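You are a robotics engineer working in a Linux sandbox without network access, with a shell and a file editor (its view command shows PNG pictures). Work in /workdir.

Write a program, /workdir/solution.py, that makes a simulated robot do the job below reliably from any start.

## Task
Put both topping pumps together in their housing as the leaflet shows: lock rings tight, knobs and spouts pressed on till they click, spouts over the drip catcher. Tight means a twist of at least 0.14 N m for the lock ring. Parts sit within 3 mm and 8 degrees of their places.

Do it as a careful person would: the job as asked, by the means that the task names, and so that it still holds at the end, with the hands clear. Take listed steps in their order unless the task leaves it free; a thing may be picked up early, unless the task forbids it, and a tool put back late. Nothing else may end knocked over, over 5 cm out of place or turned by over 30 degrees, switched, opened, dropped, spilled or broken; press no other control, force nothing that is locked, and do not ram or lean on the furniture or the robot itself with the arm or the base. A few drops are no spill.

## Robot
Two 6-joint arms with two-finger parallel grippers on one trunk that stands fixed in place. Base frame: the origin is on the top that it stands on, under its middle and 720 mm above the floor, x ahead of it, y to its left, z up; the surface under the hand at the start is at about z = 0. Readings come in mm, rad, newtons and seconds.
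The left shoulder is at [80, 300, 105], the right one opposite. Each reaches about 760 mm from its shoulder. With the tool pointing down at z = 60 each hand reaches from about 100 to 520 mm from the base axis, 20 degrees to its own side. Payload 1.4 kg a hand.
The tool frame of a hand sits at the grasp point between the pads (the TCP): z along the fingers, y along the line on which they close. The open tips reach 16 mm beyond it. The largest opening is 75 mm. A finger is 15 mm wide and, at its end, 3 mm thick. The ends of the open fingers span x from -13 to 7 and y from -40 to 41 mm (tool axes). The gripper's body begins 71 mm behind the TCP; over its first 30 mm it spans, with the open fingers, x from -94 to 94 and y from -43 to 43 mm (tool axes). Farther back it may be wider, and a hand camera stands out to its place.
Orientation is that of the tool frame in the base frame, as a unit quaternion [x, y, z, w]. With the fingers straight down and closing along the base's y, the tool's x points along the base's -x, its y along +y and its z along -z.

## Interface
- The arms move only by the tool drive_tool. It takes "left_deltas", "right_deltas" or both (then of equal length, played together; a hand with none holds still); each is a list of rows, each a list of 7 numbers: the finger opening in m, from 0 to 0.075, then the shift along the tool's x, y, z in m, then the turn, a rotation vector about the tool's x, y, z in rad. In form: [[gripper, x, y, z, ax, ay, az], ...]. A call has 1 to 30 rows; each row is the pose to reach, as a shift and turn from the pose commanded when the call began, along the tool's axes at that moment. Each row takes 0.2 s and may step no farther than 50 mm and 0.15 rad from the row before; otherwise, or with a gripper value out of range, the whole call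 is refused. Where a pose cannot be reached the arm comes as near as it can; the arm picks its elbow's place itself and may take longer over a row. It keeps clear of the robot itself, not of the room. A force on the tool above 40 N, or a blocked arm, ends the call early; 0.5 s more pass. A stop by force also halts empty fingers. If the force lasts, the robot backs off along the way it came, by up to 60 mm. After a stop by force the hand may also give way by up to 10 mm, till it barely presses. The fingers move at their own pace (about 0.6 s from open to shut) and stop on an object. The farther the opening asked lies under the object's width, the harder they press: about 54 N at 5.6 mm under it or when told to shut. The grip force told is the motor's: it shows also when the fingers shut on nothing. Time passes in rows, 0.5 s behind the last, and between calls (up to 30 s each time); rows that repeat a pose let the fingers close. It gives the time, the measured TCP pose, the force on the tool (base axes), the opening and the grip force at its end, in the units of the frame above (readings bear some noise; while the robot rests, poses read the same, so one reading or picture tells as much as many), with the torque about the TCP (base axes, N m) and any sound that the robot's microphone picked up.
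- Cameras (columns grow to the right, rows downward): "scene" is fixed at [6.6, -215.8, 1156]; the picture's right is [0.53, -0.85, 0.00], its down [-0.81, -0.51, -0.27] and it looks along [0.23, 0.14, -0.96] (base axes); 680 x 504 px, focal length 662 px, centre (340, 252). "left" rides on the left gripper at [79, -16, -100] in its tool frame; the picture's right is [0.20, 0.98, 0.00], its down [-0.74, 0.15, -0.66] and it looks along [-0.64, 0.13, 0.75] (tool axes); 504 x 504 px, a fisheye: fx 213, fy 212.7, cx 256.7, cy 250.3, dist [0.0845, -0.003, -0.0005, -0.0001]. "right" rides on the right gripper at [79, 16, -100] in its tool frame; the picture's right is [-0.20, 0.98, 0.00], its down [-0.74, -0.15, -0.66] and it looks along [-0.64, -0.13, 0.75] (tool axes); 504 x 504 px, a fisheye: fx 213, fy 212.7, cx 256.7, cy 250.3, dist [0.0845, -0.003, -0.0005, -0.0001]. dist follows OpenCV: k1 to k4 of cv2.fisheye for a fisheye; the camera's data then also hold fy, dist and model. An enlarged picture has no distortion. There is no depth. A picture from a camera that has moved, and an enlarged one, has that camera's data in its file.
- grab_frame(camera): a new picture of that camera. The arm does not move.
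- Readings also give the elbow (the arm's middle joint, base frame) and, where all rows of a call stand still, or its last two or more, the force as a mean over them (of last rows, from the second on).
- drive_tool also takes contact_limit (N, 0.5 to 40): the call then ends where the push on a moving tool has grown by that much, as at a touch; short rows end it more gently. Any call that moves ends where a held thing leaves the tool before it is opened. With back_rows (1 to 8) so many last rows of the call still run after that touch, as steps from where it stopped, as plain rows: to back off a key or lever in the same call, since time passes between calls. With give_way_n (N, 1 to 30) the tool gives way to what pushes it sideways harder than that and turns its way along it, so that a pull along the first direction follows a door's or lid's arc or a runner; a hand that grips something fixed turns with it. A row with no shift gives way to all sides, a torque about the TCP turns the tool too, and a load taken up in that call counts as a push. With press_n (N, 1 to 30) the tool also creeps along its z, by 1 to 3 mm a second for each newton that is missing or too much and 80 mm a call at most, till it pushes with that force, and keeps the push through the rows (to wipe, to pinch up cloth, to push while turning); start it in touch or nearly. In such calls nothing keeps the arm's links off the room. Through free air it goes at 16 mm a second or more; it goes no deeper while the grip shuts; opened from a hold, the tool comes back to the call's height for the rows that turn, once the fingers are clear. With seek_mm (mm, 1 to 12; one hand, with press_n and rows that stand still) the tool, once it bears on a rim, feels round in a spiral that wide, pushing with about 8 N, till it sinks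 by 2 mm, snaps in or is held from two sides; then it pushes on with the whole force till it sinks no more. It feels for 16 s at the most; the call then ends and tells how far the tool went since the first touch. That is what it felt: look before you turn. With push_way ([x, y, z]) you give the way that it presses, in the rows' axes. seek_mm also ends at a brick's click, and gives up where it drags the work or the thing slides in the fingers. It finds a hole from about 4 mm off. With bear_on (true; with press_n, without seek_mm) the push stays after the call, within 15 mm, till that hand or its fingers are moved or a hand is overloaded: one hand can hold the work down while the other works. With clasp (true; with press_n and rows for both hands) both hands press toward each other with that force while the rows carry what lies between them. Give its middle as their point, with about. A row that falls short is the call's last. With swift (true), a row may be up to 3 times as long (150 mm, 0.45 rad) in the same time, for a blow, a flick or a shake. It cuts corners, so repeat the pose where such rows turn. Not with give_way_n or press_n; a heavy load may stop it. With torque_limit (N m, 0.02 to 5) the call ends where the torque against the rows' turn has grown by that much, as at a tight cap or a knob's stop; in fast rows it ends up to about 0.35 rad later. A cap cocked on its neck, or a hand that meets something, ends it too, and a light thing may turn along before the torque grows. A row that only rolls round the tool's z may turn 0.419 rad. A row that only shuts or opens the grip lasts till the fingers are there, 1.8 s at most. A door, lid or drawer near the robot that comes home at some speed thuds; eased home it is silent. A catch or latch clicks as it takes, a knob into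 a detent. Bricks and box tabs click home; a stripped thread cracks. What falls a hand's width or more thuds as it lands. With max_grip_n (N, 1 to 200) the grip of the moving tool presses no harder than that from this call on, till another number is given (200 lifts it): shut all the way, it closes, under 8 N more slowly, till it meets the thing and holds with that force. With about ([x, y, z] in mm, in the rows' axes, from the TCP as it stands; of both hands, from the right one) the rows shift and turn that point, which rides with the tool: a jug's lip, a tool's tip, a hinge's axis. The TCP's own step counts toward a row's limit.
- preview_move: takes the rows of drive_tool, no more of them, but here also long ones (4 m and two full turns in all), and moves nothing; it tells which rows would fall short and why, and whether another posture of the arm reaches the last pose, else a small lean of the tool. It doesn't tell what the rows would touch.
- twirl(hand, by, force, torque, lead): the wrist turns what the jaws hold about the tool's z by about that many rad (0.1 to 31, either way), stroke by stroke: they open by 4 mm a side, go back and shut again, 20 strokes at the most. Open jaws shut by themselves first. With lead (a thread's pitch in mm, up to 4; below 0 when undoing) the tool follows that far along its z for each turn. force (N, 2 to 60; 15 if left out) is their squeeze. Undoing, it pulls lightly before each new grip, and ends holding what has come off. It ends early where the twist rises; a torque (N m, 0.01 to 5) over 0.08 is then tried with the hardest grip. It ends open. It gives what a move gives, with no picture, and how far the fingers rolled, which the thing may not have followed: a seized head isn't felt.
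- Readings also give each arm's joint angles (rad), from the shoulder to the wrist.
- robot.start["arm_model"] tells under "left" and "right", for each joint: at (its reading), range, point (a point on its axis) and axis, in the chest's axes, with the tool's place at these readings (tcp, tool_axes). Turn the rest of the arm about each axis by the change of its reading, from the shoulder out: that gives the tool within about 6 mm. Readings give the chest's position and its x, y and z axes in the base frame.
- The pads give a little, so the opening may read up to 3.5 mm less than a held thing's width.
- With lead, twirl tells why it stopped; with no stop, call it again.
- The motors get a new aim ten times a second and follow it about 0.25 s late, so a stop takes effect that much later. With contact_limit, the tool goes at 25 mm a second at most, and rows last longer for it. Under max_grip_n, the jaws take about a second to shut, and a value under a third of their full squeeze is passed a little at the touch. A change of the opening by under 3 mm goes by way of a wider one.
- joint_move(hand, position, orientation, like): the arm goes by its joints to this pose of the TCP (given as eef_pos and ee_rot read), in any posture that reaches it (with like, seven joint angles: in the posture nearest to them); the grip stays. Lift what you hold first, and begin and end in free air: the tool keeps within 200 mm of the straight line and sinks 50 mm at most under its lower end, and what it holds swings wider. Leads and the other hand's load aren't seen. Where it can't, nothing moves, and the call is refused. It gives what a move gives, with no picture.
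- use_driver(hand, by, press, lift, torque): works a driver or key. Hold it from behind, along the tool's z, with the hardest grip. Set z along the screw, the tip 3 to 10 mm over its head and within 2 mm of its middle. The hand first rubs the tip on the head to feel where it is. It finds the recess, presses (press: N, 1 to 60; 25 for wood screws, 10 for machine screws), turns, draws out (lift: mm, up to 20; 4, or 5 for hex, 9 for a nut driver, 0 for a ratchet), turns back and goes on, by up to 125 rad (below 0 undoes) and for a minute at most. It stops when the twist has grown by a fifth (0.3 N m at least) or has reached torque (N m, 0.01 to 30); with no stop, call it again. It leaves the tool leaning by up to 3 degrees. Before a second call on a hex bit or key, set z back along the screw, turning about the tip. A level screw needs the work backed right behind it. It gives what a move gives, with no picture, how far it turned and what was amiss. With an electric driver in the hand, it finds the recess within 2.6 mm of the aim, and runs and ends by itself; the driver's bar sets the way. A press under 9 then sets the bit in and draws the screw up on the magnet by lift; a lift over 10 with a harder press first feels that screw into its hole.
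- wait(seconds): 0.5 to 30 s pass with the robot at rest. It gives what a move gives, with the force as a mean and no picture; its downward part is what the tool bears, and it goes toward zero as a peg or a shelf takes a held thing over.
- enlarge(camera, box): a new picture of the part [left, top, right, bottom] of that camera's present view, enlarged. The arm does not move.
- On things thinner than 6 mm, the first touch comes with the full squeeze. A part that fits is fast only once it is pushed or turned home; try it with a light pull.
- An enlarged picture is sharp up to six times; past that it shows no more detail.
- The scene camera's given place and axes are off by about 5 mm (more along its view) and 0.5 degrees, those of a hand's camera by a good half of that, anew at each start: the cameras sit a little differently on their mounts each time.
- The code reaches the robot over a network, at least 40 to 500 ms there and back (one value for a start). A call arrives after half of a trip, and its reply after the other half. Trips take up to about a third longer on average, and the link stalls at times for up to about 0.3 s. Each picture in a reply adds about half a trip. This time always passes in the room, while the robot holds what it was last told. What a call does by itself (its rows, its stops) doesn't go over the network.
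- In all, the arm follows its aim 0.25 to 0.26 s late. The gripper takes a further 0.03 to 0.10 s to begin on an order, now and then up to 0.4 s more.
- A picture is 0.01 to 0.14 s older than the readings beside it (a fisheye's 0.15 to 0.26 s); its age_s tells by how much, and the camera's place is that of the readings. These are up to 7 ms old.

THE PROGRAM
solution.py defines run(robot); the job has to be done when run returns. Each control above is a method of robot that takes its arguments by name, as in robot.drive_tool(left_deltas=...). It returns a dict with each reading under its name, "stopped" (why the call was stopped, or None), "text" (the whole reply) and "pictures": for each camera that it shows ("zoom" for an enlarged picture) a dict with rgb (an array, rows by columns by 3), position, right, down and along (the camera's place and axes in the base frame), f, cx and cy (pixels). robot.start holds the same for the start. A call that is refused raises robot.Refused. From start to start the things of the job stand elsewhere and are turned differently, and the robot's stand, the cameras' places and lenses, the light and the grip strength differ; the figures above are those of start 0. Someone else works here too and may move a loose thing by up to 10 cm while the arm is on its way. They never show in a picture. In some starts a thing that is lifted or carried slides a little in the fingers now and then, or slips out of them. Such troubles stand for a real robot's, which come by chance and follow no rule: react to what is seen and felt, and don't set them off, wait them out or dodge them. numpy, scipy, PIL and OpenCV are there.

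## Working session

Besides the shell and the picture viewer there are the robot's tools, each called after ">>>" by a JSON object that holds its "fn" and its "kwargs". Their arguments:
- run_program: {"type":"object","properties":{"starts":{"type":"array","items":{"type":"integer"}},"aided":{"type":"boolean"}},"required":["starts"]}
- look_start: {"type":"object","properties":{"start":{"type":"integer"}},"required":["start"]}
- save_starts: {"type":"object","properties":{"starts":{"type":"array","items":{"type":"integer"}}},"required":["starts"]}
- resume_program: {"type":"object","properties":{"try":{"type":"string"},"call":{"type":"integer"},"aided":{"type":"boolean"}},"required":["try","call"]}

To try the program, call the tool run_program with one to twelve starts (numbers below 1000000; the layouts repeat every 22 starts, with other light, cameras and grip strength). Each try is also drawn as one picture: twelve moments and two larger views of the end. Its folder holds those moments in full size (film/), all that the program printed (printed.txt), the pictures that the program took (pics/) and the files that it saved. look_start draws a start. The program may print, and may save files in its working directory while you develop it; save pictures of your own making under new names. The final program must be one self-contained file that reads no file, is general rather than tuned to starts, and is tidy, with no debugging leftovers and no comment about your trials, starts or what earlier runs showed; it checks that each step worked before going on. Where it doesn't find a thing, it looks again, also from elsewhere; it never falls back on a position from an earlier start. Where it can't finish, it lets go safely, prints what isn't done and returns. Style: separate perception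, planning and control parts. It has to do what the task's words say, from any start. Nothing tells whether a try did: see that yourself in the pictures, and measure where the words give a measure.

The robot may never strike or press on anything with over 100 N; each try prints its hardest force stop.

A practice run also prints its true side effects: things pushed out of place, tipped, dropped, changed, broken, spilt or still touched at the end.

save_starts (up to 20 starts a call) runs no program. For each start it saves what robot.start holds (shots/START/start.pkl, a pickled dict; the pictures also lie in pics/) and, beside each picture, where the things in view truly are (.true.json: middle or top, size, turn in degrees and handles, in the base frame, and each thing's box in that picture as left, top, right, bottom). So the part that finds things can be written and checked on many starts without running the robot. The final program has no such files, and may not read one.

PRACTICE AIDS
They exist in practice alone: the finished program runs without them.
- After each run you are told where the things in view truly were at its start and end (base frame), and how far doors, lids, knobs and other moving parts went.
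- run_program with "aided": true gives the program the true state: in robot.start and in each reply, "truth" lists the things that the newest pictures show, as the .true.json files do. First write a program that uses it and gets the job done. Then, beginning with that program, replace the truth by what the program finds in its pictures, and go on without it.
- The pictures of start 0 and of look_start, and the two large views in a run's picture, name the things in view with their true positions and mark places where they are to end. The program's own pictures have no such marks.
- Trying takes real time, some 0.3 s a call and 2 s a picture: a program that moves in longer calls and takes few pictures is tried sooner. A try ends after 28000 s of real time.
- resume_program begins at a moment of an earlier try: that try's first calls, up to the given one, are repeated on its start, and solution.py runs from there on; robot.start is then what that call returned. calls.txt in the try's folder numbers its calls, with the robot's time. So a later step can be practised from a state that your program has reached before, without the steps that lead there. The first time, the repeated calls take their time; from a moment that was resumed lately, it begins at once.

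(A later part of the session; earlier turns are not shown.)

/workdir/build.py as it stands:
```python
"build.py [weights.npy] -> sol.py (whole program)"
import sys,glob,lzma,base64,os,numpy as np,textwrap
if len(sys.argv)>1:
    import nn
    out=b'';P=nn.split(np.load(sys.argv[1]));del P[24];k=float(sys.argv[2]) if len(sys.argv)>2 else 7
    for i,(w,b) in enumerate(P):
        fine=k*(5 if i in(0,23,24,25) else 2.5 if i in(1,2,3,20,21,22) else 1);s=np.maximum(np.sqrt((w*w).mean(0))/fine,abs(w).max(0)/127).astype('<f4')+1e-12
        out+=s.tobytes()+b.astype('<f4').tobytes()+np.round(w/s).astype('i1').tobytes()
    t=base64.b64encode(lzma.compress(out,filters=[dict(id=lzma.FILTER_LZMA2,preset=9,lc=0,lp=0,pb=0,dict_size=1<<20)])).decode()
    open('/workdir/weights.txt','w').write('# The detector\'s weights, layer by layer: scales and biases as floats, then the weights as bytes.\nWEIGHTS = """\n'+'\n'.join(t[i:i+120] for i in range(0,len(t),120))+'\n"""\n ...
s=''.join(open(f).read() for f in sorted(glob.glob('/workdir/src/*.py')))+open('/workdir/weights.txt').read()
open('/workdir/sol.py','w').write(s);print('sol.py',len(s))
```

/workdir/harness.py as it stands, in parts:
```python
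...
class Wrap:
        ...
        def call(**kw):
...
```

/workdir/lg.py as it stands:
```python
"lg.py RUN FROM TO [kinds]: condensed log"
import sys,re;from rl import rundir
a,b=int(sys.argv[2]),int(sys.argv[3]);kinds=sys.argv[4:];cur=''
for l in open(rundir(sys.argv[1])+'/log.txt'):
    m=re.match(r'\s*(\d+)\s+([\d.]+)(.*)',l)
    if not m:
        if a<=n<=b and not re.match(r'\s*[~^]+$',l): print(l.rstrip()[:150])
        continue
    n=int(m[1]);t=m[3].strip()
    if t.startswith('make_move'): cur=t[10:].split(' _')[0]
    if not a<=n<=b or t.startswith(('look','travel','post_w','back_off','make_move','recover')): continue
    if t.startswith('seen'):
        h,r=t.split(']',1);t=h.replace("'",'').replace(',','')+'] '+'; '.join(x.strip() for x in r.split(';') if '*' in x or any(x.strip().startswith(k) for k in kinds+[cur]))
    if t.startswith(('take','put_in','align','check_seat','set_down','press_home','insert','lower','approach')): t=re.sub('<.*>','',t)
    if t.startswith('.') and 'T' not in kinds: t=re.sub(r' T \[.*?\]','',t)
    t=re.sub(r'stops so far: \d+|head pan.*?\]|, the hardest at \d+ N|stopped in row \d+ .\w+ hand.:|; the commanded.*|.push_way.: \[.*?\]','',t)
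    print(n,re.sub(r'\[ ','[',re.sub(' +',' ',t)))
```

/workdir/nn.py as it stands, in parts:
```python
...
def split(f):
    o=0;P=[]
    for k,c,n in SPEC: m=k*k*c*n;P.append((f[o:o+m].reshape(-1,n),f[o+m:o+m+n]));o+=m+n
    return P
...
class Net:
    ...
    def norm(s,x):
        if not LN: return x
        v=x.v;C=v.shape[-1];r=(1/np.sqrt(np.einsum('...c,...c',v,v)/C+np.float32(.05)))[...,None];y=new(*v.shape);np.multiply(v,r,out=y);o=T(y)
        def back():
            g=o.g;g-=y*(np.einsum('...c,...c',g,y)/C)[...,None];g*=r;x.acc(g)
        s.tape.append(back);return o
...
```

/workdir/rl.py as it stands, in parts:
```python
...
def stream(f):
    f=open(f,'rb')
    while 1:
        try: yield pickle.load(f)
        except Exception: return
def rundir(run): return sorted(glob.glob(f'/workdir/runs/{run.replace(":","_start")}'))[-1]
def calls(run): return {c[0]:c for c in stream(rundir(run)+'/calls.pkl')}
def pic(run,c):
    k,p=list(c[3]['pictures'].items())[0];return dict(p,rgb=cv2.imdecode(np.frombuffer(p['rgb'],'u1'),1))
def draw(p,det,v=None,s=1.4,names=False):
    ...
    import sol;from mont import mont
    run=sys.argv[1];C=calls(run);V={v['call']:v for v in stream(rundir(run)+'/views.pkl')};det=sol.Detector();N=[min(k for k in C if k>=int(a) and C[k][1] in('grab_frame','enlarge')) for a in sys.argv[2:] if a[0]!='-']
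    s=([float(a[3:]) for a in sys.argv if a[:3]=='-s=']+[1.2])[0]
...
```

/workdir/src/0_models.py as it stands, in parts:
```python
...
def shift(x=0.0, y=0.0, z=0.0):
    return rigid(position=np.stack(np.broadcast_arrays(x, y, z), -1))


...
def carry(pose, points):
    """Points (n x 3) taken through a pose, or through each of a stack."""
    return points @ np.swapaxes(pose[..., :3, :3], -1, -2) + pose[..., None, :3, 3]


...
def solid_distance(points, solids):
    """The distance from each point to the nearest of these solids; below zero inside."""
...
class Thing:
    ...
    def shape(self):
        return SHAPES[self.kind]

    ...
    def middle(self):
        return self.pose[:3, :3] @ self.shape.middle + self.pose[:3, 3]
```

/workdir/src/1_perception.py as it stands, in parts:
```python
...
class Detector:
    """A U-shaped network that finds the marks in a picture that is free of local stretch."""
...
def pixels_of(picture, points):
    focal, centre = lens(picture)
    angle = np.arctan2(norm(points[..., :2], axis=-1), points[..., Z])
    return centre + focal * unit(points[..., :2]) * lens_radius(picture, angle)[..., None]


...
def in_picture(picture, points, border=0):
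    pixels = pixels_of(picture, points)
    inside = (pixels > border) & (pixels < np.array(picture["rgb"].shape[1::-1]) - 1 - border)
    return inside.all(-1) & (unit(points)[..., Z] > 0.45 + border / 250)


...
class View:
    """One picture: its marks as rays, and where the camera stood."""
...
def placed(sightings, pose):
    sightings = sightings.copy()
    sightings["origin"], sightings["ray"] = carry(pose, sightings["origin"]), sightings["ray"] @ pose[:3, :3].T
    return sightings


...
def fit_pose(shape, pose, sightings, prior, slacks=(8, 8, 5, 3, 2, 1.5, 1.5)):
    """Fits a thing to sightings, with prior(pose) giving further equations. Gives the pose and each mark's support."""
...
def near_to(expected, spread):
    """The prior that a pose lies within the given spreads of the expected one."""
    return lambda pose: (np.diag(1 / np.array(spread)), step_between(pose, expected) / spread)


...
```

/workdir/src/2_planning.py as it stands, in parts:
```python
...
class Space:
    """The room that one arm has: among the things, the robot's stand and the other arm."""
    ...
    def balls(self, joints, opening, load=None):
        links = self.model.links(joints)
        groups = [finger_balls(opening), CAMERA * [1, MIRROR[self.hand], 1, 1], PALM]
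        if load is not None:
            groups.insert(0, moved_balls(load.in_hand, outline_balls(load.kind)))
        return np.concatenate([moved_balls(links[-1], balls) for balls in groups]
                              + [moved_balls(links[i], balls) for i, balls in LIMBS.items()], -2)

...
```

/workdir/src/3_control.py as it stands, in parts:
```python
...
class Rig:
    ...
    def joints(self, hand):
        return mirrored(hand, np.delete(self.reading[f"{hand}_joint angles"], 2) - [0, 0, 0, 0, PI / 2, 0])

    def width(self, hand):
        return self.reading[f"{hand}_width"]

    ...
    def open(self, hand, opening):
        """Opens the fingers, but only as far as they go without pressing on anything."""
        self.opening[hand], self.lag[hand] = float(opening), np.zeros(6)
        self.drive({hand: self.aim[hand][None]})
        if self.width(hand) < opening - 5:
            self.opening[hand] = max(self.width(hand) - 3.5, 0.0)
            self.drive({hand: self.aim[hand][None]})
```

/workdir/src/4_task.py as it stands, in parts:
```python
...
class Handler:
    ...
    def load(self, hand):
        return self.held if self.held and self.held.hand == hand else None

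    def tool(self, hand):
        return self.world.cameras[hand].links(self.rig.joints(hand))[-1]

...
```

View /tmp/m.png

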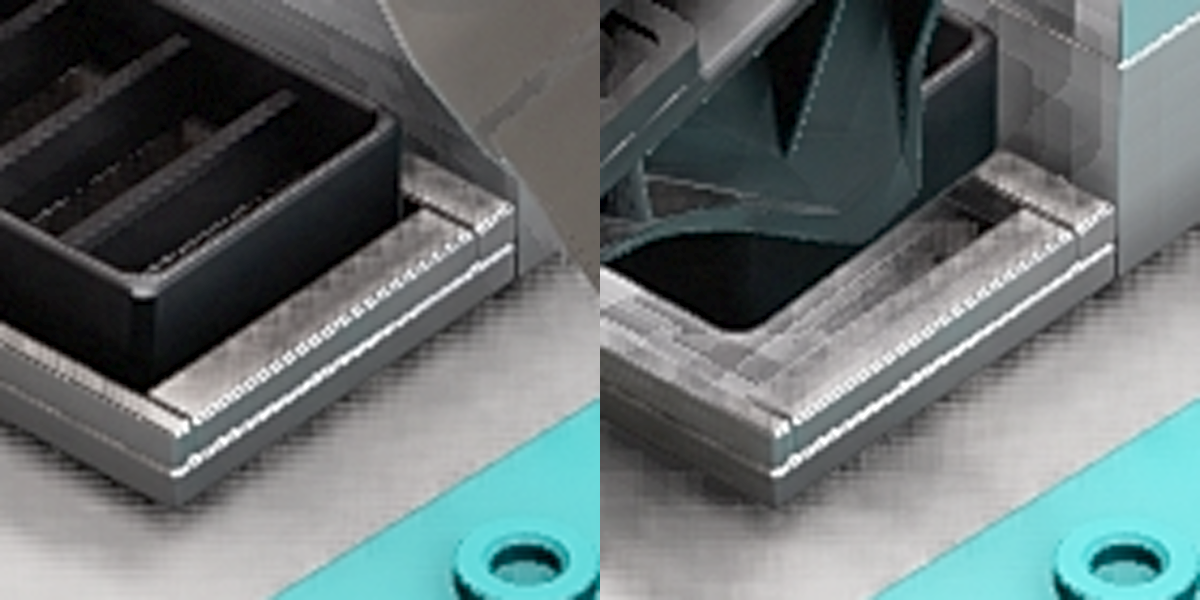

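View /workdir/start0/pics/000_scene.png

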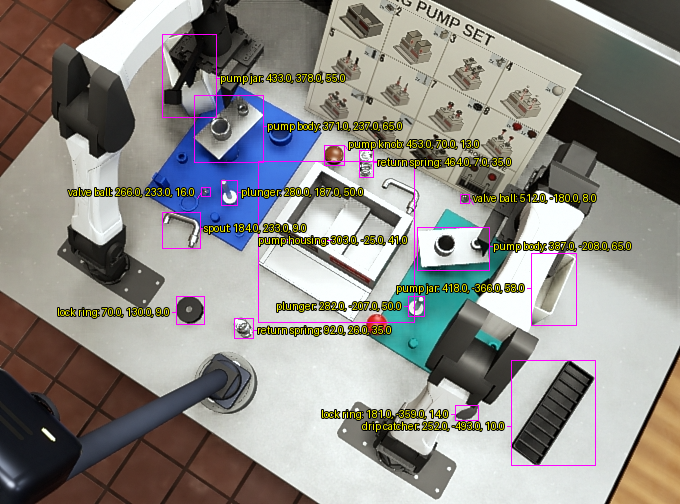

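```bash
cd /workdir; sed -n 1,14p rl.py | cut -c1-200; cat > t_tray.py <<'E'
from rl import *
import sol,cv2,pickle
from sol import *
best=[]
for r in ('020:131','020:117','020:129'):
    C=calls(r);f=open(rundir(r)+'/views.pkl','rb');mine=[]
    while 1:
        try: v=pickle.load(f)
        except EOFError: break
        H=[t[1] for t in v['things'] if t[0]=='housing'];cf=[t for t in v['things'] if t[0]=='catcher' and t[3]]
        if not H or not cf or v['call'] not in C: continue
        p=list(C[v['call']][3]['pictures'].values())[0];p=dict(p,rgb=cv2.imdecode(np.frombuffer(p['rgb'],np.uint8),1))
        for sx in (-1,1):
            P=carry(inv(v['pose'])@H[0],np.array([(sx*100,-99,z) for z in (0,3,6,9,12,15)]+[(sx*88.3,-92.3,25),(sx*88.3,-92.3,28)],float))
            if in_picture(p,P,30).all():
                u=pixels_of(p,P);mine.append((norm(u[0]-u[5]),r,v['call'],p['rgb'],u))
    best+=sorted(mine,key=lambda b:-b[0])[:3]
out=[]
for s,r,n,im,u in best:
    k=min(12,110/s);c=u.mean(0);M=np.array([[k,0,200-k*c[0]],[0,k,200-k*c[1]]]);o=cv2.warpAffine(im,M,(400,400),flags=cv2.INTER_CUBIC)[...,::-1].copy()
    for q in u: cv2.circle(o,tuple(np.round(M@np.r_[q,1]).astype(int)),2,(0,0,255),-1)
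    cv2.putText(o,f'{r} {n}',(3,15),0,.5,(0,255,255));out.append(o)
cv2.imwrite('/tmp/m.png',np.vstack([np.hstack(out[i:i+3]) for i in (0,3,6)]))
E
python3 t_tray.py
```

```text
"loading of harness runs"
import os;os.environ.setdefault('OPENBLAS_NUM_THREADS','1')
import pickle,glob,numpy as np,cv2,sys
from PIL import Image
def stream(f):
    f=open(f,'rb')
    while 1:
        try: yield pickle.load(f)
        except Exception: return
def rundir(run): return sorted(glob.glob(f'/workdir/runs/{run.replace(":","_start")}'))[-1]
def calls(run): return {c[0]:c for c in stream(rundir(run)+'/calls.pkl')}
def pic(run,c):
    k,p=list(c[3]['pictures'].items())[0];return dict(p,rgb=cv2.imdecode(np.frombuffer(p['rgb'],'u1'),1))
def draw(p,det,v=None,s=1.4,names=False):
```

View /tmp/m.png

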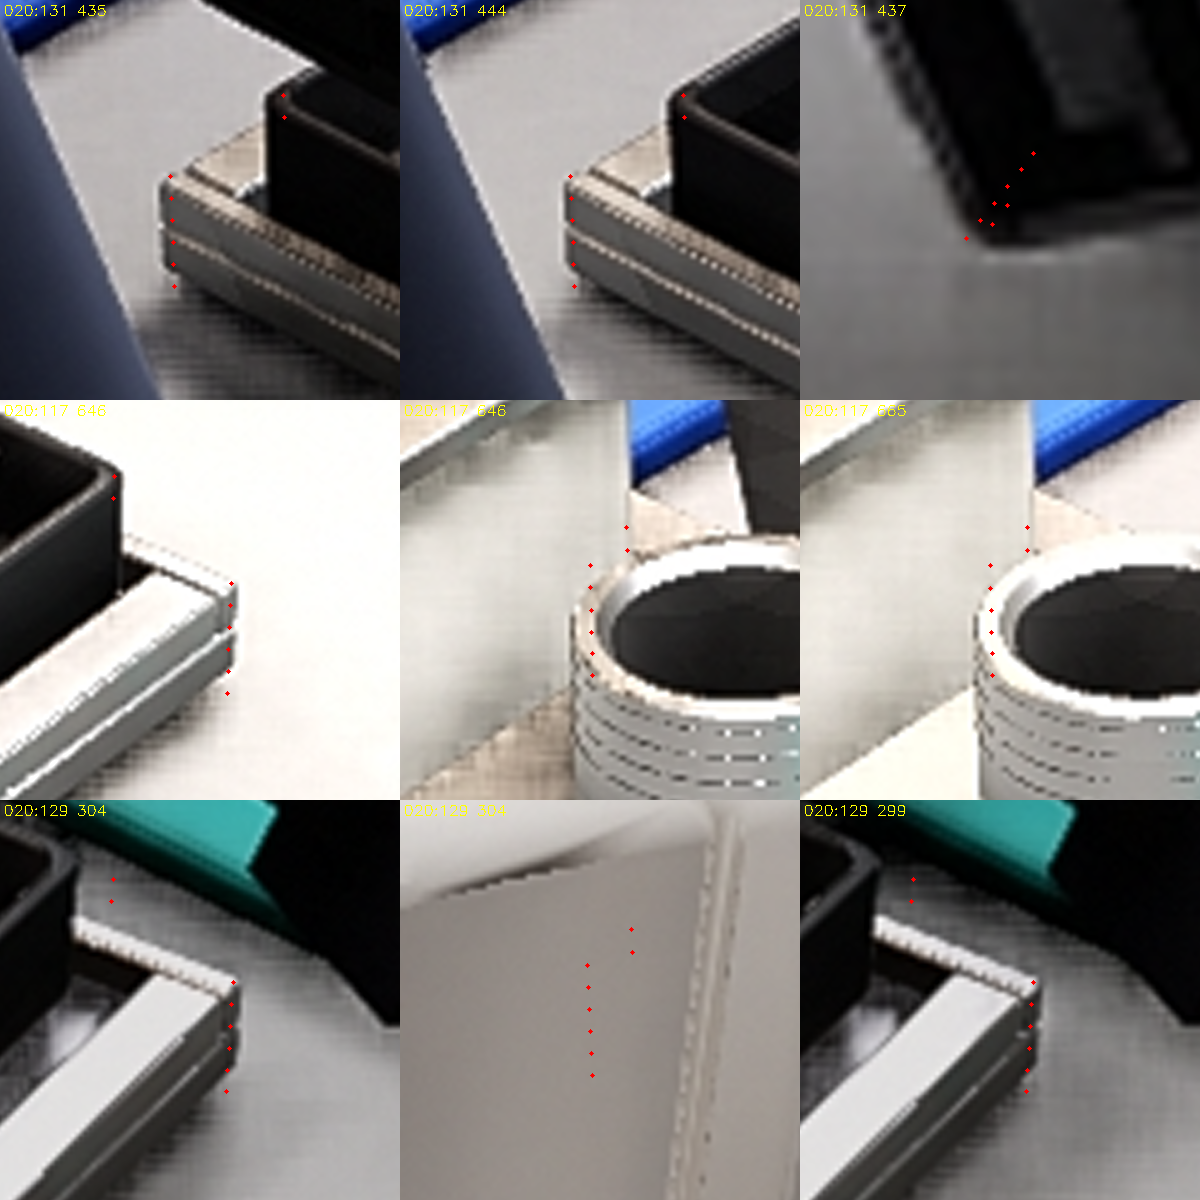

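```bash
cd /workdir; cat > t_tray.py <<'E'
from rl import *
import sol,cv2,pickle
from sol import *
best=[]
for r in ('020:131','020:117'):
    C=calls(r);mine=[]
    for v in stream(rundir(r)+'/views.pkl'):
        cf=[t[1] for t in v['things'] if t[0]=='catcher' and not t[2]]
        if not cf or v['call'] not in C or C[v['call']][1]!='enlarge': continue
        p=pic(r,C[v['call']]);T=inv(v['pose'])@cf[0]
        P=carry(T,np.array([(-95,0,18),(95,0,18),(0,-26,18),(0,26,18)],float))
        if in_picture(p,P,5).all():
            u=pixels_of(p,P);mine.append((norm(u[0]-u[1])*norm(u[2]-u[3]),r,v['call'],p,T))
    mine.sort(key=lambda b:-b[0]);best+=mine[:7:3]
out=[]
for s,r,n,p,T in best:
    g=np.mgrid[-32:32:.2,-100:100:.2];P=np.c_[g[1].ravel(),g[0].ravel(),np.full(g[0].size,18.)]
    u=pixels_of(p,carry(T,P)).reshape(*g[0].shape,2).astype('f4');o=cv2.remap(p['rgb'],u,None,cv2.INTER_CUBIC)[...,::-1];o=(255*(o/255.)**.6).astype('u1')
    for x in range(-90,91,10): cv2.line(o,(500+5*x,150),(500+5*x,170+20*(x%50==0)),(0,0,255))
    cv2.putText(o,f'{r} {n}',(3,15),0,.5,(0,255,255));out.append(o)
cv2.imwrite('/tmp/m.png',np.hstack([np.vstack(out[:3]),np.vstack(out[3:6])]))
E
python3 t_tray.py; ls; du -sh data* 2>/dev/null
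```

```text
__pycache__
assets
bg.py
build.py
cfg.json
ctl.txt
data
dev.py
e.py
ed.py
ema.npy
ema_a.npy
evalnet.py
exp_cal.py
fitshape.py
geo_pics.py
glenv.sh
glr.py
guard_all.pkl
guard_rows.pkl
harness.py
kin.py
kps.py
label.log
label.py
layouts.py
leaffit.py
lg.py
mkassets.py
mksurvey.py
models.py
mont.py
moved.py
nn.py
nn_old.py
par.json
pics
rect.py
rl.py
runs
shots
showval.py
sol.py
sol_a.py
solution.py
src
start0
stub.py
synth.py
t_cal.py
t_cal2.py
t_fail.py
t_g2.py
t_g3.py
t_g4.py
t_g5.py
t_g6.py
t_g7.py
t_goal.py
t_guard.py
t_k.py
t_near.py
t_path.py
t_plan.py
t_servo.py
t_survey.py
t_tmp.py
t_tray.py
t_tta.py
ta.log
tb.log
tr.py
train.py
train1.log
train2.log
train3.log
train_old.py
w1.npy
w1_old.npy
w2.npy
w2_start.npy
w3.npy
w3_start.npy
weights.txt
x_guard.py
x_mix.py
x_ring.py
x_tour.py
1.4G	data
```

View /tmp/m.png

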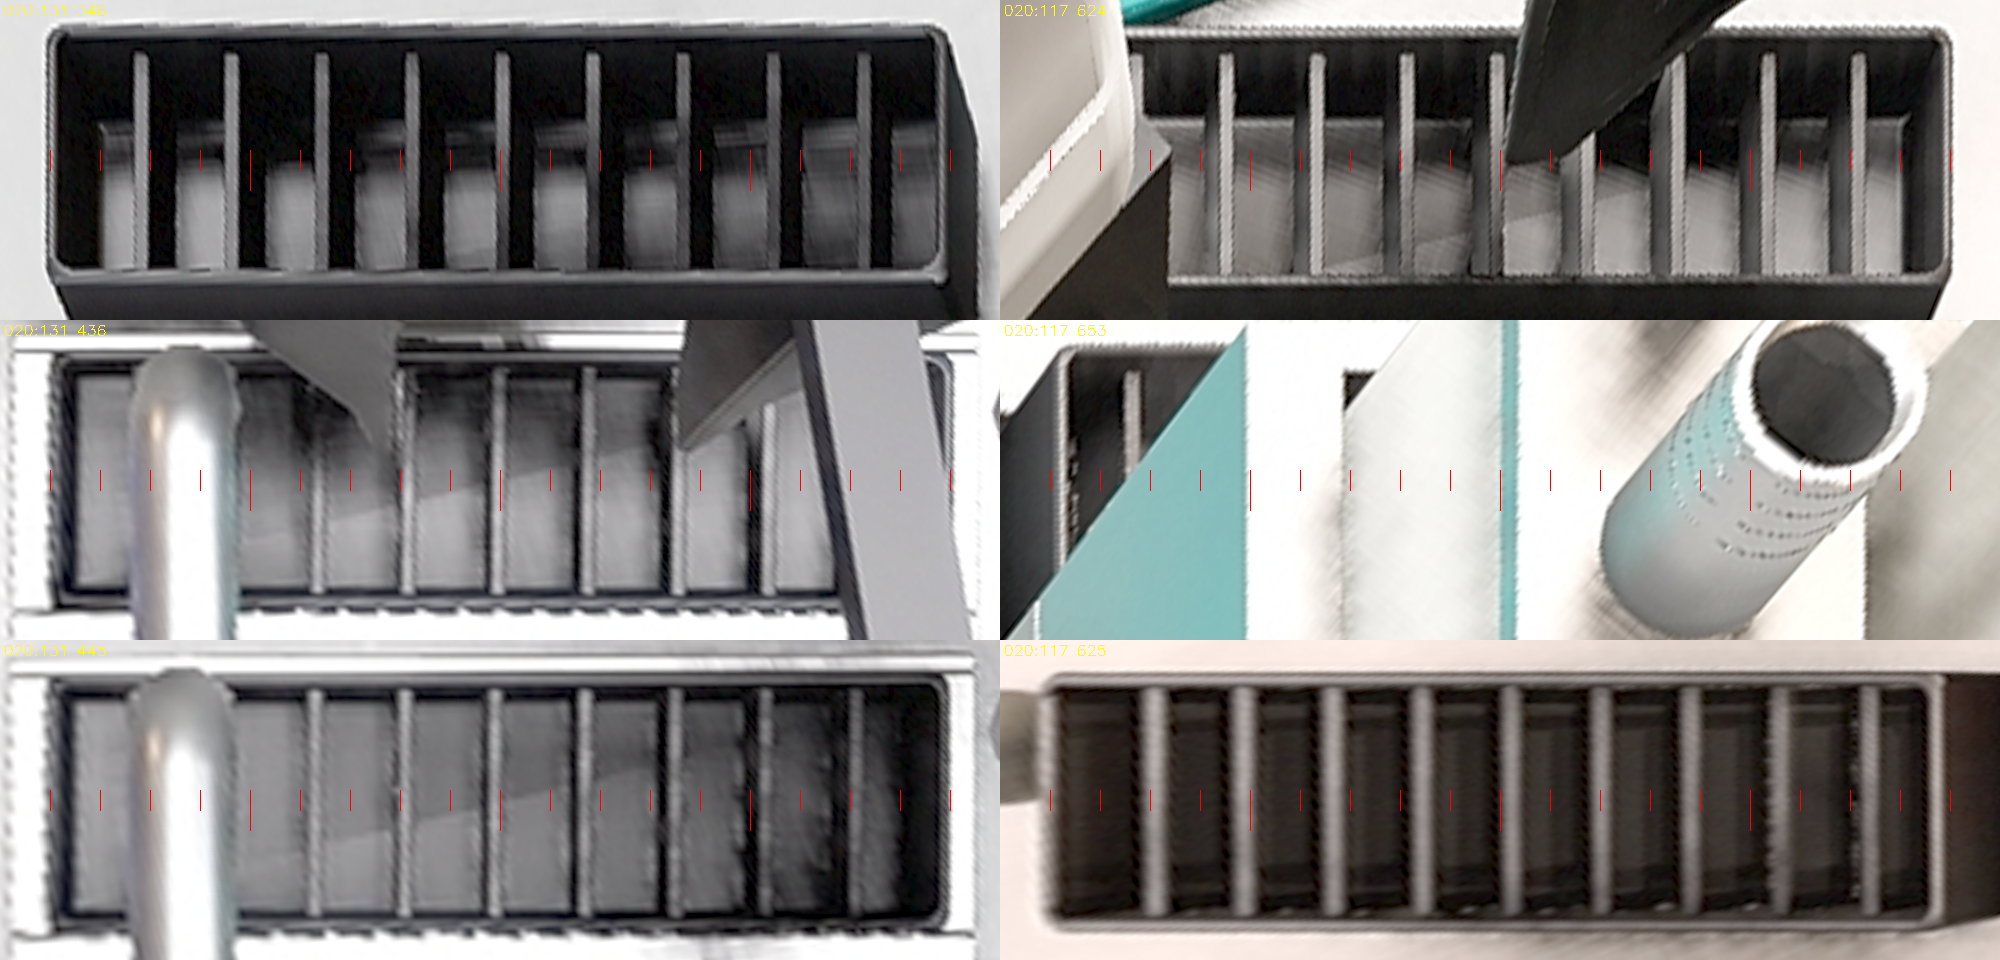

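```bash
cd /workdir
python3 build.py ema.npy >/dev/null; cat > t_tmp.py <<'E'
from rl import *
import sol,cv2,pickle
from sol import *
np.set_printoptions(suppress=True,precision=1,linewidth=200)
det=Detector()
for r,groups in (('020:131',[(435,437),(439,442),(444,447),(435,447)]),('020:117',[(644,646),(648,651),(652,656),(644,660)]),('020:129',[(299,301),(304,307),(299,307)])):
    C=calls(r);V={v['call']:v for v in stream(rundir(r)+'/views.pkl')}
    for a,b in groups:
        S=[]
        for n in range(a,b+1):
            if n in V:
                w=View(n,V[n]['cam'],pic(r,C[n]),det,None,None);S.append(placed(w.seen,V[n]['pose']));H=[t[1] for t in V[n]['things'] if t[0]=='housing'][0]
        if not S: continue
        seat=H@shift(0,-67.5,9);sh=SHAPES['catcher'];pose,sup=fit_pose(sh,seat,np.concatenate(S),near_to(seat,ADRIFT),FAR_SLACKS)
        d=carry(inv(seat)@pose,sh.marks)-sh.marks;print(r,a,b,'xy',d.mean(0)[:2],'z',d[:,2],'sup',sup)
E
python3 t_tmp.py
```

```text
020:131 435 437 xy [ 0.2 -0.8] z [-0.2 -0.2  0.6  0.5] sup [0.  0.  0.2 0.5]
020:131 439 442 xy [ 1.9 -1.5] z [3.2 4.2 3.  3.9] sup [1.6 0.2 0.3 0.1]
020:131 444 447 xy [ 1.2 -1.3] z [ 1.2 -0.1  2.8  1.5] sup [1.6 0.2 0.9 0.7]
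020:131 435 447 xy [ 1.2 -1.5] z [1.4 0.5 1.7 0.8] sup [3.2 0.4 1.3 1.3]
020:117 644 646 xy [-0.1 -0.2] z [ 0.4  0.5 -0.2 -0.2] sup [0.4 0.  0.  0. ]
020:117 648 651 xy [ 0.2 -0.1] z [ 0.5  0.5 -0.3 -0.3] sup [0.8 0.  0.  0. ]
020:117 652 656 xy [ 0.  -0.1] z [ 0.2  0.3 -0.1 -0.1] sup [1.3 0.  0.  0. ]
020:117 644 660 xy [ 0.3 -1. ] z [ 0.2  0.5 -0.1  0.2] sup [3.5 0.  0.7 0. ]
020:129 299 301 xy [3.6 1.7] z [ 4.1  3.4 -2.7 -3.5] sup [0.4 0.  0.  0. ]
020:129 304 307 xy [4.3 1.4] z [ 2.5  2.  -2.4 -2.8] sup [0.9 0.  0.  0. ]
020:129 299 307 xy [4.4 1.4] z [ 2.5  2.1 -2.4 -2.9] sup [1.3 0.  0.  0. ]
```

```bash
cd /workdir; cat > t_gap.py <<'E'
"t_gap.py RUN:START hand call..: nearest obstacles in the model"
from rl import *
import harness;from sol import *
np.set_printoptions(suppress=True,precision=1,linewidth=200)
r,hand=sys.argv[1:3];C=calls(r)
for n in map(int,sys.argv[3:]):
    ck=max(int(f.split('ck')[-1][:-4]) for f in glob.glob(rundir(r)+'/ck*.pkl') if int(f.split('ck')[-1][:-4])<n)
    J=harness.load(rundir(r)+f'/ck{ck}.pkl');J.rig.reading=C[n][3];q=J.rig.joints(hand);sp=Space(J.world,hand);b=sp.balls(q,J.rig.width(hand));T=inv(J.tool(hand));out=[]
    for k,M,S in [(t.kind,inv(t.pose),t.shape.solids) for t in J.world.things if not t.hand]+[('stand',np.eye(4),STAND),('plate',np.eye(4),FOOT_PLATES*[1,1,0,1,1,.04,1])]:
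        d=solid_distance(carry(M,b[:-2,:3]),S)-b[:-2,3];i=d.argmin()
        if d[i]<15: out.append(f'{k} {d[i]:.1f} at {carry(T,b[i:i+1,:3])[0].round()}')
    print(n,'table %.1f'%(b[:,2]-b[:,3]).min(),'; '.join(out))
E
python3 t_gap.py 020:131 right 371 380 392 430; python3 rl.py 020:131 385 389 -p -s=1.3
```

```text
371 table 23.0 housing 12.3 at [-4. 20. 14.]; spout 7.3 at [  28.   10. -116.]
380 table 20.1 housing 9.4 at [-5. 20. 14.]; spout 8.0 at [  28.   10. -116.]
392 table 19.6 housing 8.9 at [-4. 20. 14.]; spout 8.4 at [  28.   10. -116.]
430 table 16.9 housing 6.1 at [-4. 21. 14.]; body 10.4 at [  86.   17. -108.]; spout 0.9 at [  86.   17. -108.]
```

View /tmp/m.png

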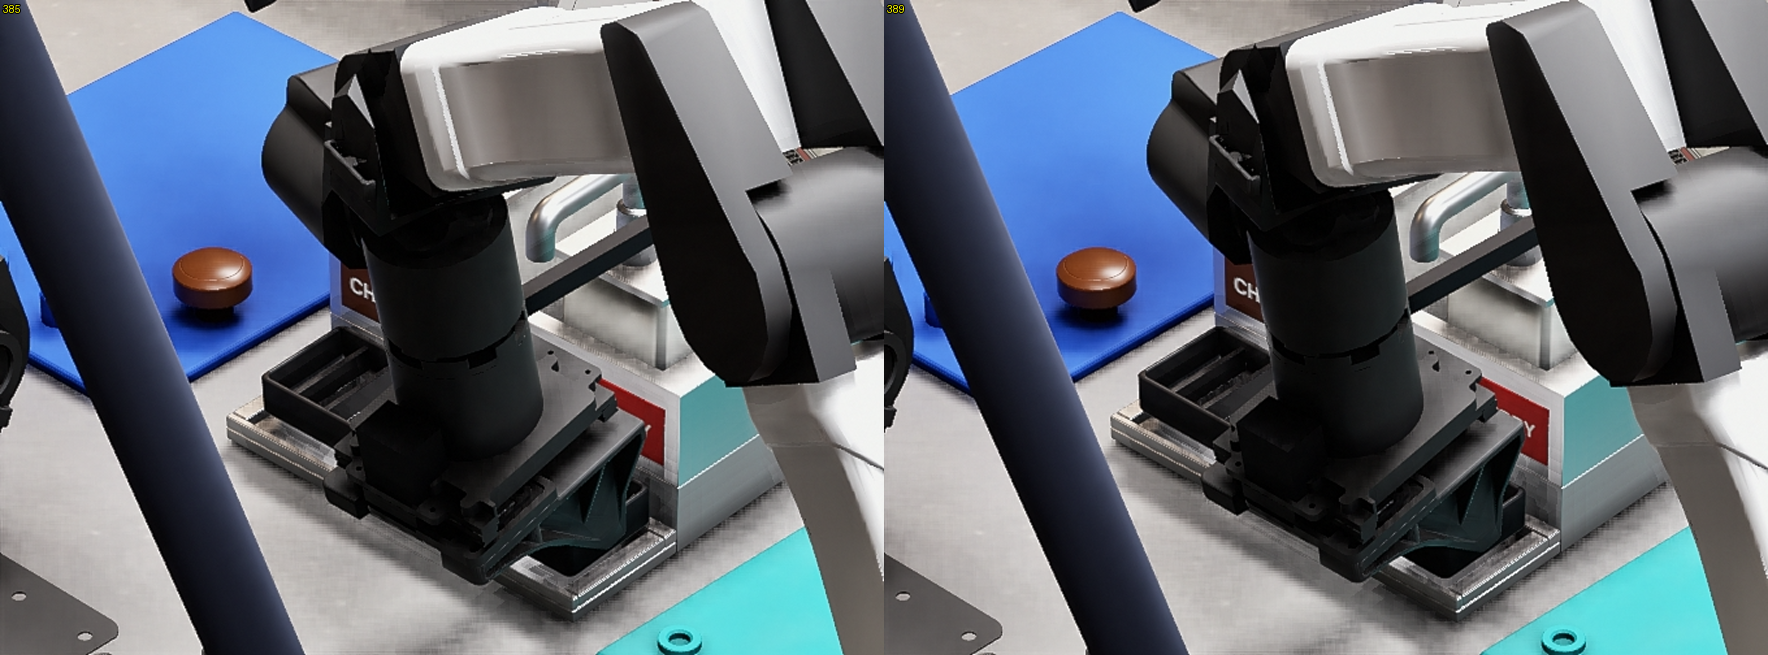

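```bash
cd /workdir; python3 lg.py 020:131 367 393 T | grep "^[0-9]* \." | cut -c1-110; python3 - <<'E'
from rl import *
import harness;from sol import *
np.set_printoptions(suppress=True,precision=1,linewidth=200)
r='020:131';C=calls(r);J=harness.load(rundir(r)+'/ck375.pkl')
for n in (367,371,380,392):
    J.rig.reading=C[n][3];T=J.tool('right');print(n,T[:3,3],np.degrees(J.rig.joints('right')))
    s=min(J.world.all('spout'),key=lambda t:t.middle[1]);print('   spout marks in tool',carry(inv(T)@s.pose,s.shape.marks[2:]).round().tolist())
print([(u['name'],u['centre'],u['yaw']) for n in (341,362,370,375,387,437) for u in C[n][3]['truth'] if 'spout' in u['name']])
E
```

```text
367 . r 3 [238.5 116. 55.9] F [0.3 0.3 -0.9] T [-0.05, 0.0, 0.05] w 37.0
371 . r 9 [238.4 114.4 53.9] F [-0.3 1.3 5.1] T [-0.26, 0.19, -0.01] w 37.0
372 . r 3 [237.7 111.8 54.3] F [-0.3 -0.5 -1.3] T [-0.01, -0.04, 0.0] w 37.0
376 . r 3 [237.7 116.9 58.2] F [0.1 -0.7 -0.8] T [-0.07, 0.0, -0.01] w 37.0
380 . r 6 [239.9 116.4 51.3] F [-0.2 -0.8 1.9] T [-0.11, 0.0, -0.04] w 37.0
381 . r 3 [239.9 114.5 54.5] F [-0.4 1. -2.1] T [-0.04, 0.01, 0.01] w 37.0
388 . r 3 [237.2 115.9 54.1] F [-0.7 -0.8 -1.8] T [-0.05, -0.01, 0.02] w 37.0
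392 . r 8 [239.1 118.6 51.7] F [0.3 0.4 1.6] T [-0.12, 0.01, 0.0] w 37.0
393 . r 4 [239.6 118.9 55.5] F [0.2 -0.3 -0.6] T [-0.04, -0.02, 0.0] w 37.0
367 [249.2  96.1  42.6] [  76.2   31.3   83.8   57.4   11.4 -106.3]
   spout marks in tool [[86.0, -22.0, -108.0], [26.0, -20.0, -121.0], [22.0, -20.0, -103.0]]
371 [249.7  94.7  40.3] [  77.4   30.5   86.8   54.3   15.  -105.4]
   spout marks in tool [[93.0, -23.0, -104.0], [34.0, -21.0, -122.0], [28.0, -21.0, -103.0]]
380 [250.9  96.5  37.7] [  76.6   30.4   87.    53.4   13.  -105.7]
   spout marks in tool [[89.0, -24.0, -110.0], [29.0, -22.0, -125.0], [24.0, -22.0, -106.0]]
392 [250.4  98.6  37.6] [  76.9   30.    87.9   51.8   13.4 -105.1]
   spout marks in tool [[91.0, -25.0, -108.0], [31.0, -23.0, -124.0], [26.0, -22.0, -106.0]]
[('spout', [280.0, 219.0, 144.0], -90.0), ('spout', [280.0, 219.0, 144.0], -90.0), ('spout', [280.0, 219.0, 144.0], -90.0), ('spout', [280.0, 220.0, 144.0], -90.0), ('spout', [280.0, 220.0, 144.0], -90.0), ('spout', [280.0, 220.0, 144.0], -90.0)]
```

```bash
cd /workdir; grep -n "plan <ball\|SETBACK" runs/020_start111/log.txt | head -16 | cut -c1-150; python3 lg.py 020:111 150 200 | grep -v "align\|lower 1\|approach\|take" | cut -c1-190 | head -44
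```

```text
228: 176  211.8  plan <ball left from [546. 198.   8.] to [356. -78. 148.] w16.0 g[-0.   0.  18.5] gz[ 0.  0. -1.] tilt 12/25> 0.2s
267: 197  242.2  plan <ball right from [ 131. -318.    8.] to [ 353. -182.  148.] w16.0 g[-0.   0.  21.3] gz[ 0.  0. -1.] tilt 37/25> 2.1s
282: 205  257.5    SETBACK the fingers didn't get round the ball
285: 205  257.5  plan <ball right from [ 131. -318.    8.] to [ 353. -182.  148.] w16.0 g[-0.   0.  21.3] gz[ 0.  0. -1.] tilt 37/25> 2.8s
298: 211  264.8    SETBACK the fingers didn't get round the ball
303: 212  267.1  plan <ball right from [ 131. -318.    8.] to [ 353. -182.  148.] w16.0 g[-0.   0.  21.3] gz[ 0.  0. -1.] tilt 37/25> 3.7s
317: 219  276.0    SETBACK the fingers didn't get round the ball
320: 219  276.0  plan <ball right from [ 131. -318.    8.] to [ 353. -182.  148.] w16.0 g[-0.   0.  21.3] gz[ 0.  0. -1.] tilt 37/25> 4.7s
333: 225  285.2    SETBACK the fingers didn't get round the ball
336: 225  285.2  plan <ball right from [ 131. -318.    8.] to [ 353. -182.  148.] w16.0 g[-0.   0.  21.3] gz[ 0.  0. -1.] tilt 37/25> 4.9s
349: 231  294.6    SETBACK the fingers didn't get round the ball
352: 231  294.6  plan <ball right from [ 131. -318.    8.] to [ 353. -182.  148.] w16.0 g[-0.  0. 17.] gz[ 0.  0. -1.] tilt 25/25> 4.9s
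362: 234  304.1    SETBACK stopped in row 6 (right hand): the force on the tool passed its limit at 40 N (the readings are from after the stop); the c
363: 234  304.1 SETBACK GIVEUP ball
571: 385  550.9    SETBACK it didn't click
616: 423  600.2    SETBACK it didn't click
150 . l 9 [239.3 37.6 222.4] F [1.2 -2.2 0.7] w 30.7 
151 . r 10 [422.9 24.3 167.9] F [-0.1 -0.3 1.2] w 60.9 
152 seen [r16] 
153 . r 6 [459.2 27.8 120.6] F [-0.6 -0.5 -0.3] w 60.9 
154 seen [r10] 
155 . r 1 {'max_grip_n': 50} [460.1 27.7 120.7] F [0.5 0.6 0.7] w 33.4 
156 . r 6 [459.6 24.7 162.6] F [0.2 -0.3 -2.8] w 33.4 
156 put_in body -1
157 . r 18 [351.6 -74.7 235.8] F [-4.8 -0.4 -6.6] w 33.4 
157 insert 98.0 18.0 1
157 lower 98.0 18.0 _
160 seen [s20 l26 r20] *body [-0.1 1.4 0.4] 1/2
161 . r 3 [350.8 -73.7 235.9] F [3.9 1.1 -0.6] w 33.4 
164 seen [s20 l25 r21] *body [0.2 0.1 1. ] 1/0
165 . r 7 [351.3 -73.2 214.1] F [0.8 0.6 -3.1] w 33.4 
166 . r 8 [351.1 -73.1 154.1] F [0.8 -0.6 -3. ] w 33.4 
166 -> lower -1.6458951839703957
166 insert 18.0 -1.5 1
169 seen [s19 l26 r8] *body [1.4 0.6 0.3] 0/1
170 . r 7 [351.3 -72.5 139.2] F [1.7 0.4 -0.3] w 33.4 
170 let_go body
171 . r 2 [351.4 -73.2 138.3] F [-2.1 -1.5 -0.6] w 33.4 
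172 . r 1 [351.4 -73.2 138.5] F [-0.6 -0.1 0. ] w 61.3 
173 . r 6 [352.4 -110.9 177.3] F [-0.2 0.3 0. ] w 61.3 
176 seen [s25 l36 r26] 
176 check_seat body -1 _
176 plan <ball left from [546. 198. 8.] to [356. -78. 148.] w16.0 g[-0. 0. 18.5] gz[0. 0. -1.] tilt 12/25> 0.2s
177 . r 6 [354.3 -261.9 274.1] F [-0.1 0.5 0.3] w 61.3 
178 . l 30 [538.6 215.5 71.5] F [3.1 -0.4 0.3] w 42.3 
179 . l 1 [538.5 215.2 71.3] F [0.4 -0.3 0.1] w 42.3 
180 seen [l15] 
181 . l 6 [537.9 208.8 17.4] F [0. -0.1 -0.2] w 42.3 
182 seen [l11] 
183 . l 3 [538.4 206.8 15.7] F [-1.8 0.1 0.4] w 42.3 
184 seen [l11] 
185 . l 1 {'max_grip_n': 20} [539.6 206.6 15.8] F [-1.4 0. 0.1] w 14.9 
186 . l 5 [540.8 206.2 55.5] F [1.4 -0.7 -0.9] w 14.9 
186 put_in ball -1
187 . l 27 [356. -64.2 175.8] F [1.2 -2.4 0.5] w 14.9 
187 insert 6 0 8
187 lower 6 0 _
190 seen [s28 r36 l39] *ball [0.3 0.3 -0.4] 25/37
191 . l 4 [356.9 -63.9 165. ] F [1.1 -2. 0.5] w 14.9 
191 -> lower -1.999387449658144
```

```bash
cd /workdir; python3 lg.py 020:111 197 236 T| grep "^[0-9]* \. r" | cut -c1-260; python3 t_gap.py 020:111 right 201 208 234; python3 rl.py 020:111 200 203 204 -p -s=1.1;  python3 lg.py 020:131 150 222 T| grep "^[0-9]* \. l\|SETB\|plan" | cut -c1-330 | tail -22
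```

```text
199 . r 28 [141.7 -358.2 59. ] F [-0.9 0.5 0.1] T [0.03, -0.01, -0.01] w 27.5 
201 . r 6 [135.4 -330.2 20.4] F [-1.8 -5.8 9.6] T [-0.96, -0.57, -0.45] w 27.1 
202 . r 6 [143.8 -357.4 59.8] F [0.6 -0.1 -1.1] T [-0.02, -0.02, -0.08] w 27.2 
207 . r 6 [137.2 -331.6 20.1] F [-2.2 -5.5 11.5] T [-1.25, -0.72, -0.55] w 27.0 
208 . r 6 [146.2 -359.7 59.4] F [0.3 0.6 -0.1] T [0.02, 0.01, -0.02] w 27.5 
212 . r 5 [153.1 -380.3 89.2] F [-0.1 1.1 -0.5] T [-0.01, 0.02, 0.0] w 27.5 
213 . r 4 [141.1 -359. 58.5] F [0.2 -1.2 0.8] T [0.01, -0.03, 0.02] w 27.5 
215 . r 6 [136.3 -329.9 21. ] F [-3.1 -5.1 9.7] T [-0.95, -0.53, -0.37] w 27.4 
216 . r 6 [144.6 -357.8 59.9] F [0.4 0.4 0.1] T [0.0, 0.0, -0.01] w 27.4 
221 . r 6 [134. -331.3 18.6] F [-0.8 -1.8 9.9] T [-0.91, -0.55, -0.29] w 27.3 
222 . r 6 [142.8 -360. 57.4] F [0.3 0.7 0. ] T [-0.02, 0.01, -0.03] w 27.4 
227 . r 6 [134.3 -326.9 21. ] F [-1.5 -4.7 6.7] T [-0.78, -0.45, -0.36] w 27.1 
228 . r 6 [144.6 -355.8 59.9] F [0. 1. -0.1] T [-0.05, 0.0, -0.02] w 27.4 
232 . r 7 [139.1 -347.5 62.8] F [0.3 -0.5 -0.2] T [0.0, -0.01, -0.01] w 27.4 
234 . r 6 [133.9 -326.5 18.1] F [0.3 -1.2 1.2] T [-0.05, -0.02, 0.0] w 27.4 the force on the tool passed its limit at 40 N (the readings are from after the stop)
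235 . r 25 [265.9 -221. 353.8] F [-0.3 -0.9 0.4] T [0.03, 0.03, 0.01] w 27.4 | 
201 table 3.5 right board 1.3 at [-85.  26. -58.]; ball 4.9 at [ 4. 15. 14.]; stand -4.9 at [  4. -15.  14.]
208 table 42.4 right board 8.0 at [-85.  26. -58.]
234 table 4.1 ball 4.0 at [ 4. 15. 14.]; stand -6.8 at [  86.   17. -108.]
153 . l 9 [124.9 91.5 74.8] F [-0.3 -0.2 0.5] T [-0.04, -0.01, -0.01] w 42.3
155 . l 6 [122. 93.3 18.3] F [0.3 0.2 0.5] T [0.0, 0.01, -0.01] w 42.3
157 . l 1 {'max_grip_n': 20} [121.8 93.2 17.5] F [0.3 -0.3 0.8] T [0.0, -0.05, 0.02] w 14.6
158 . l 5 [119.8 95.2 59.7] F [0.8 0.3 -1.1] T [0.0, 0.0, -0.02] w 14.6
159 . l 12 [365.8 123.8 170.3] F [-0.6 -1.1 0.7] T [0.02, 0.02, 0.01] w 14.6
163 . l 3 [366.8 123. 167.6] F [-0.4 -0.8 -1.1] T [-0.01, 0.04, -0.01] w 14.6
167 . l 4 [368.8 120.9 162.2] F [-1.5 0.9 -1.2] T [0.03, 0.01, -0.02] w 14.6
168 . l 2 [366.7 121.6 159.6] F [-1. 1.3 -1. ] T [-0.02, -0.03, 0.0] w 14.6
169 . l 1 [366.8 121.7 159.6] F [0.3 -0.1 0.2] T [0.02, 0.02, 0.0] w 42.7 heard: thud
170 . l 6 [345. 130.4 206.2] F [-0.5 0.2 -0.8] T [-0.04, 0.03, -0.04] w 42.7
173 plan <ball right from [61. 180. 8.] to [367. 221. 148.] w16.0 g[-0. 0. 21.3] gz[0. 0. -1.] tilt 37/50> 2.7s
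174 . l 18 [366. 341.7 185.7] F [0.5 -0.7 0.2] T [-0.02, -0.05, 0.02] w 42.7
184 SETBACK the ball wasn't seen where it had been
184 plan <ball right from [61. 180. 7.] to [367. 221. 148.] w16.0 g[-0. 0. 21.3] gz[0. 0. -1.] tilt 37/50> 3.1s
190 SETBACK the arm fell short
191 plan <ball right from [61. 180. 7.] to [367. 221. 148.] w16.0 g[-0. 0. 21.3] gz[0. 0. -1.] tilt 37/50> 2.8s
197 SETBACK the arm fell short
198 plan <ball right from [61. 180. 7.] to [367. 221. 148.] w16.0 g[-0. 0. 21.3] gz[0. 0. -1.] tilt 37/50> 2.8s
207 SETBACK the ball wasn't seen where it had been
207 plan <ball right from [61. 180. 7.] to [367. 221. 148.] w16.0 g[-0. 0. 21.3] gz[0. 0. -1.] tilt 37/50> 4.4s
213 SETBACK the arm fell short
214 plan <ball right from [61. 180. 7.] to [367. 221. 148.] w16.0 g[-0. 0. 21.3] gz[0. 0. -1.] tilt 37/50> 4.4s
```

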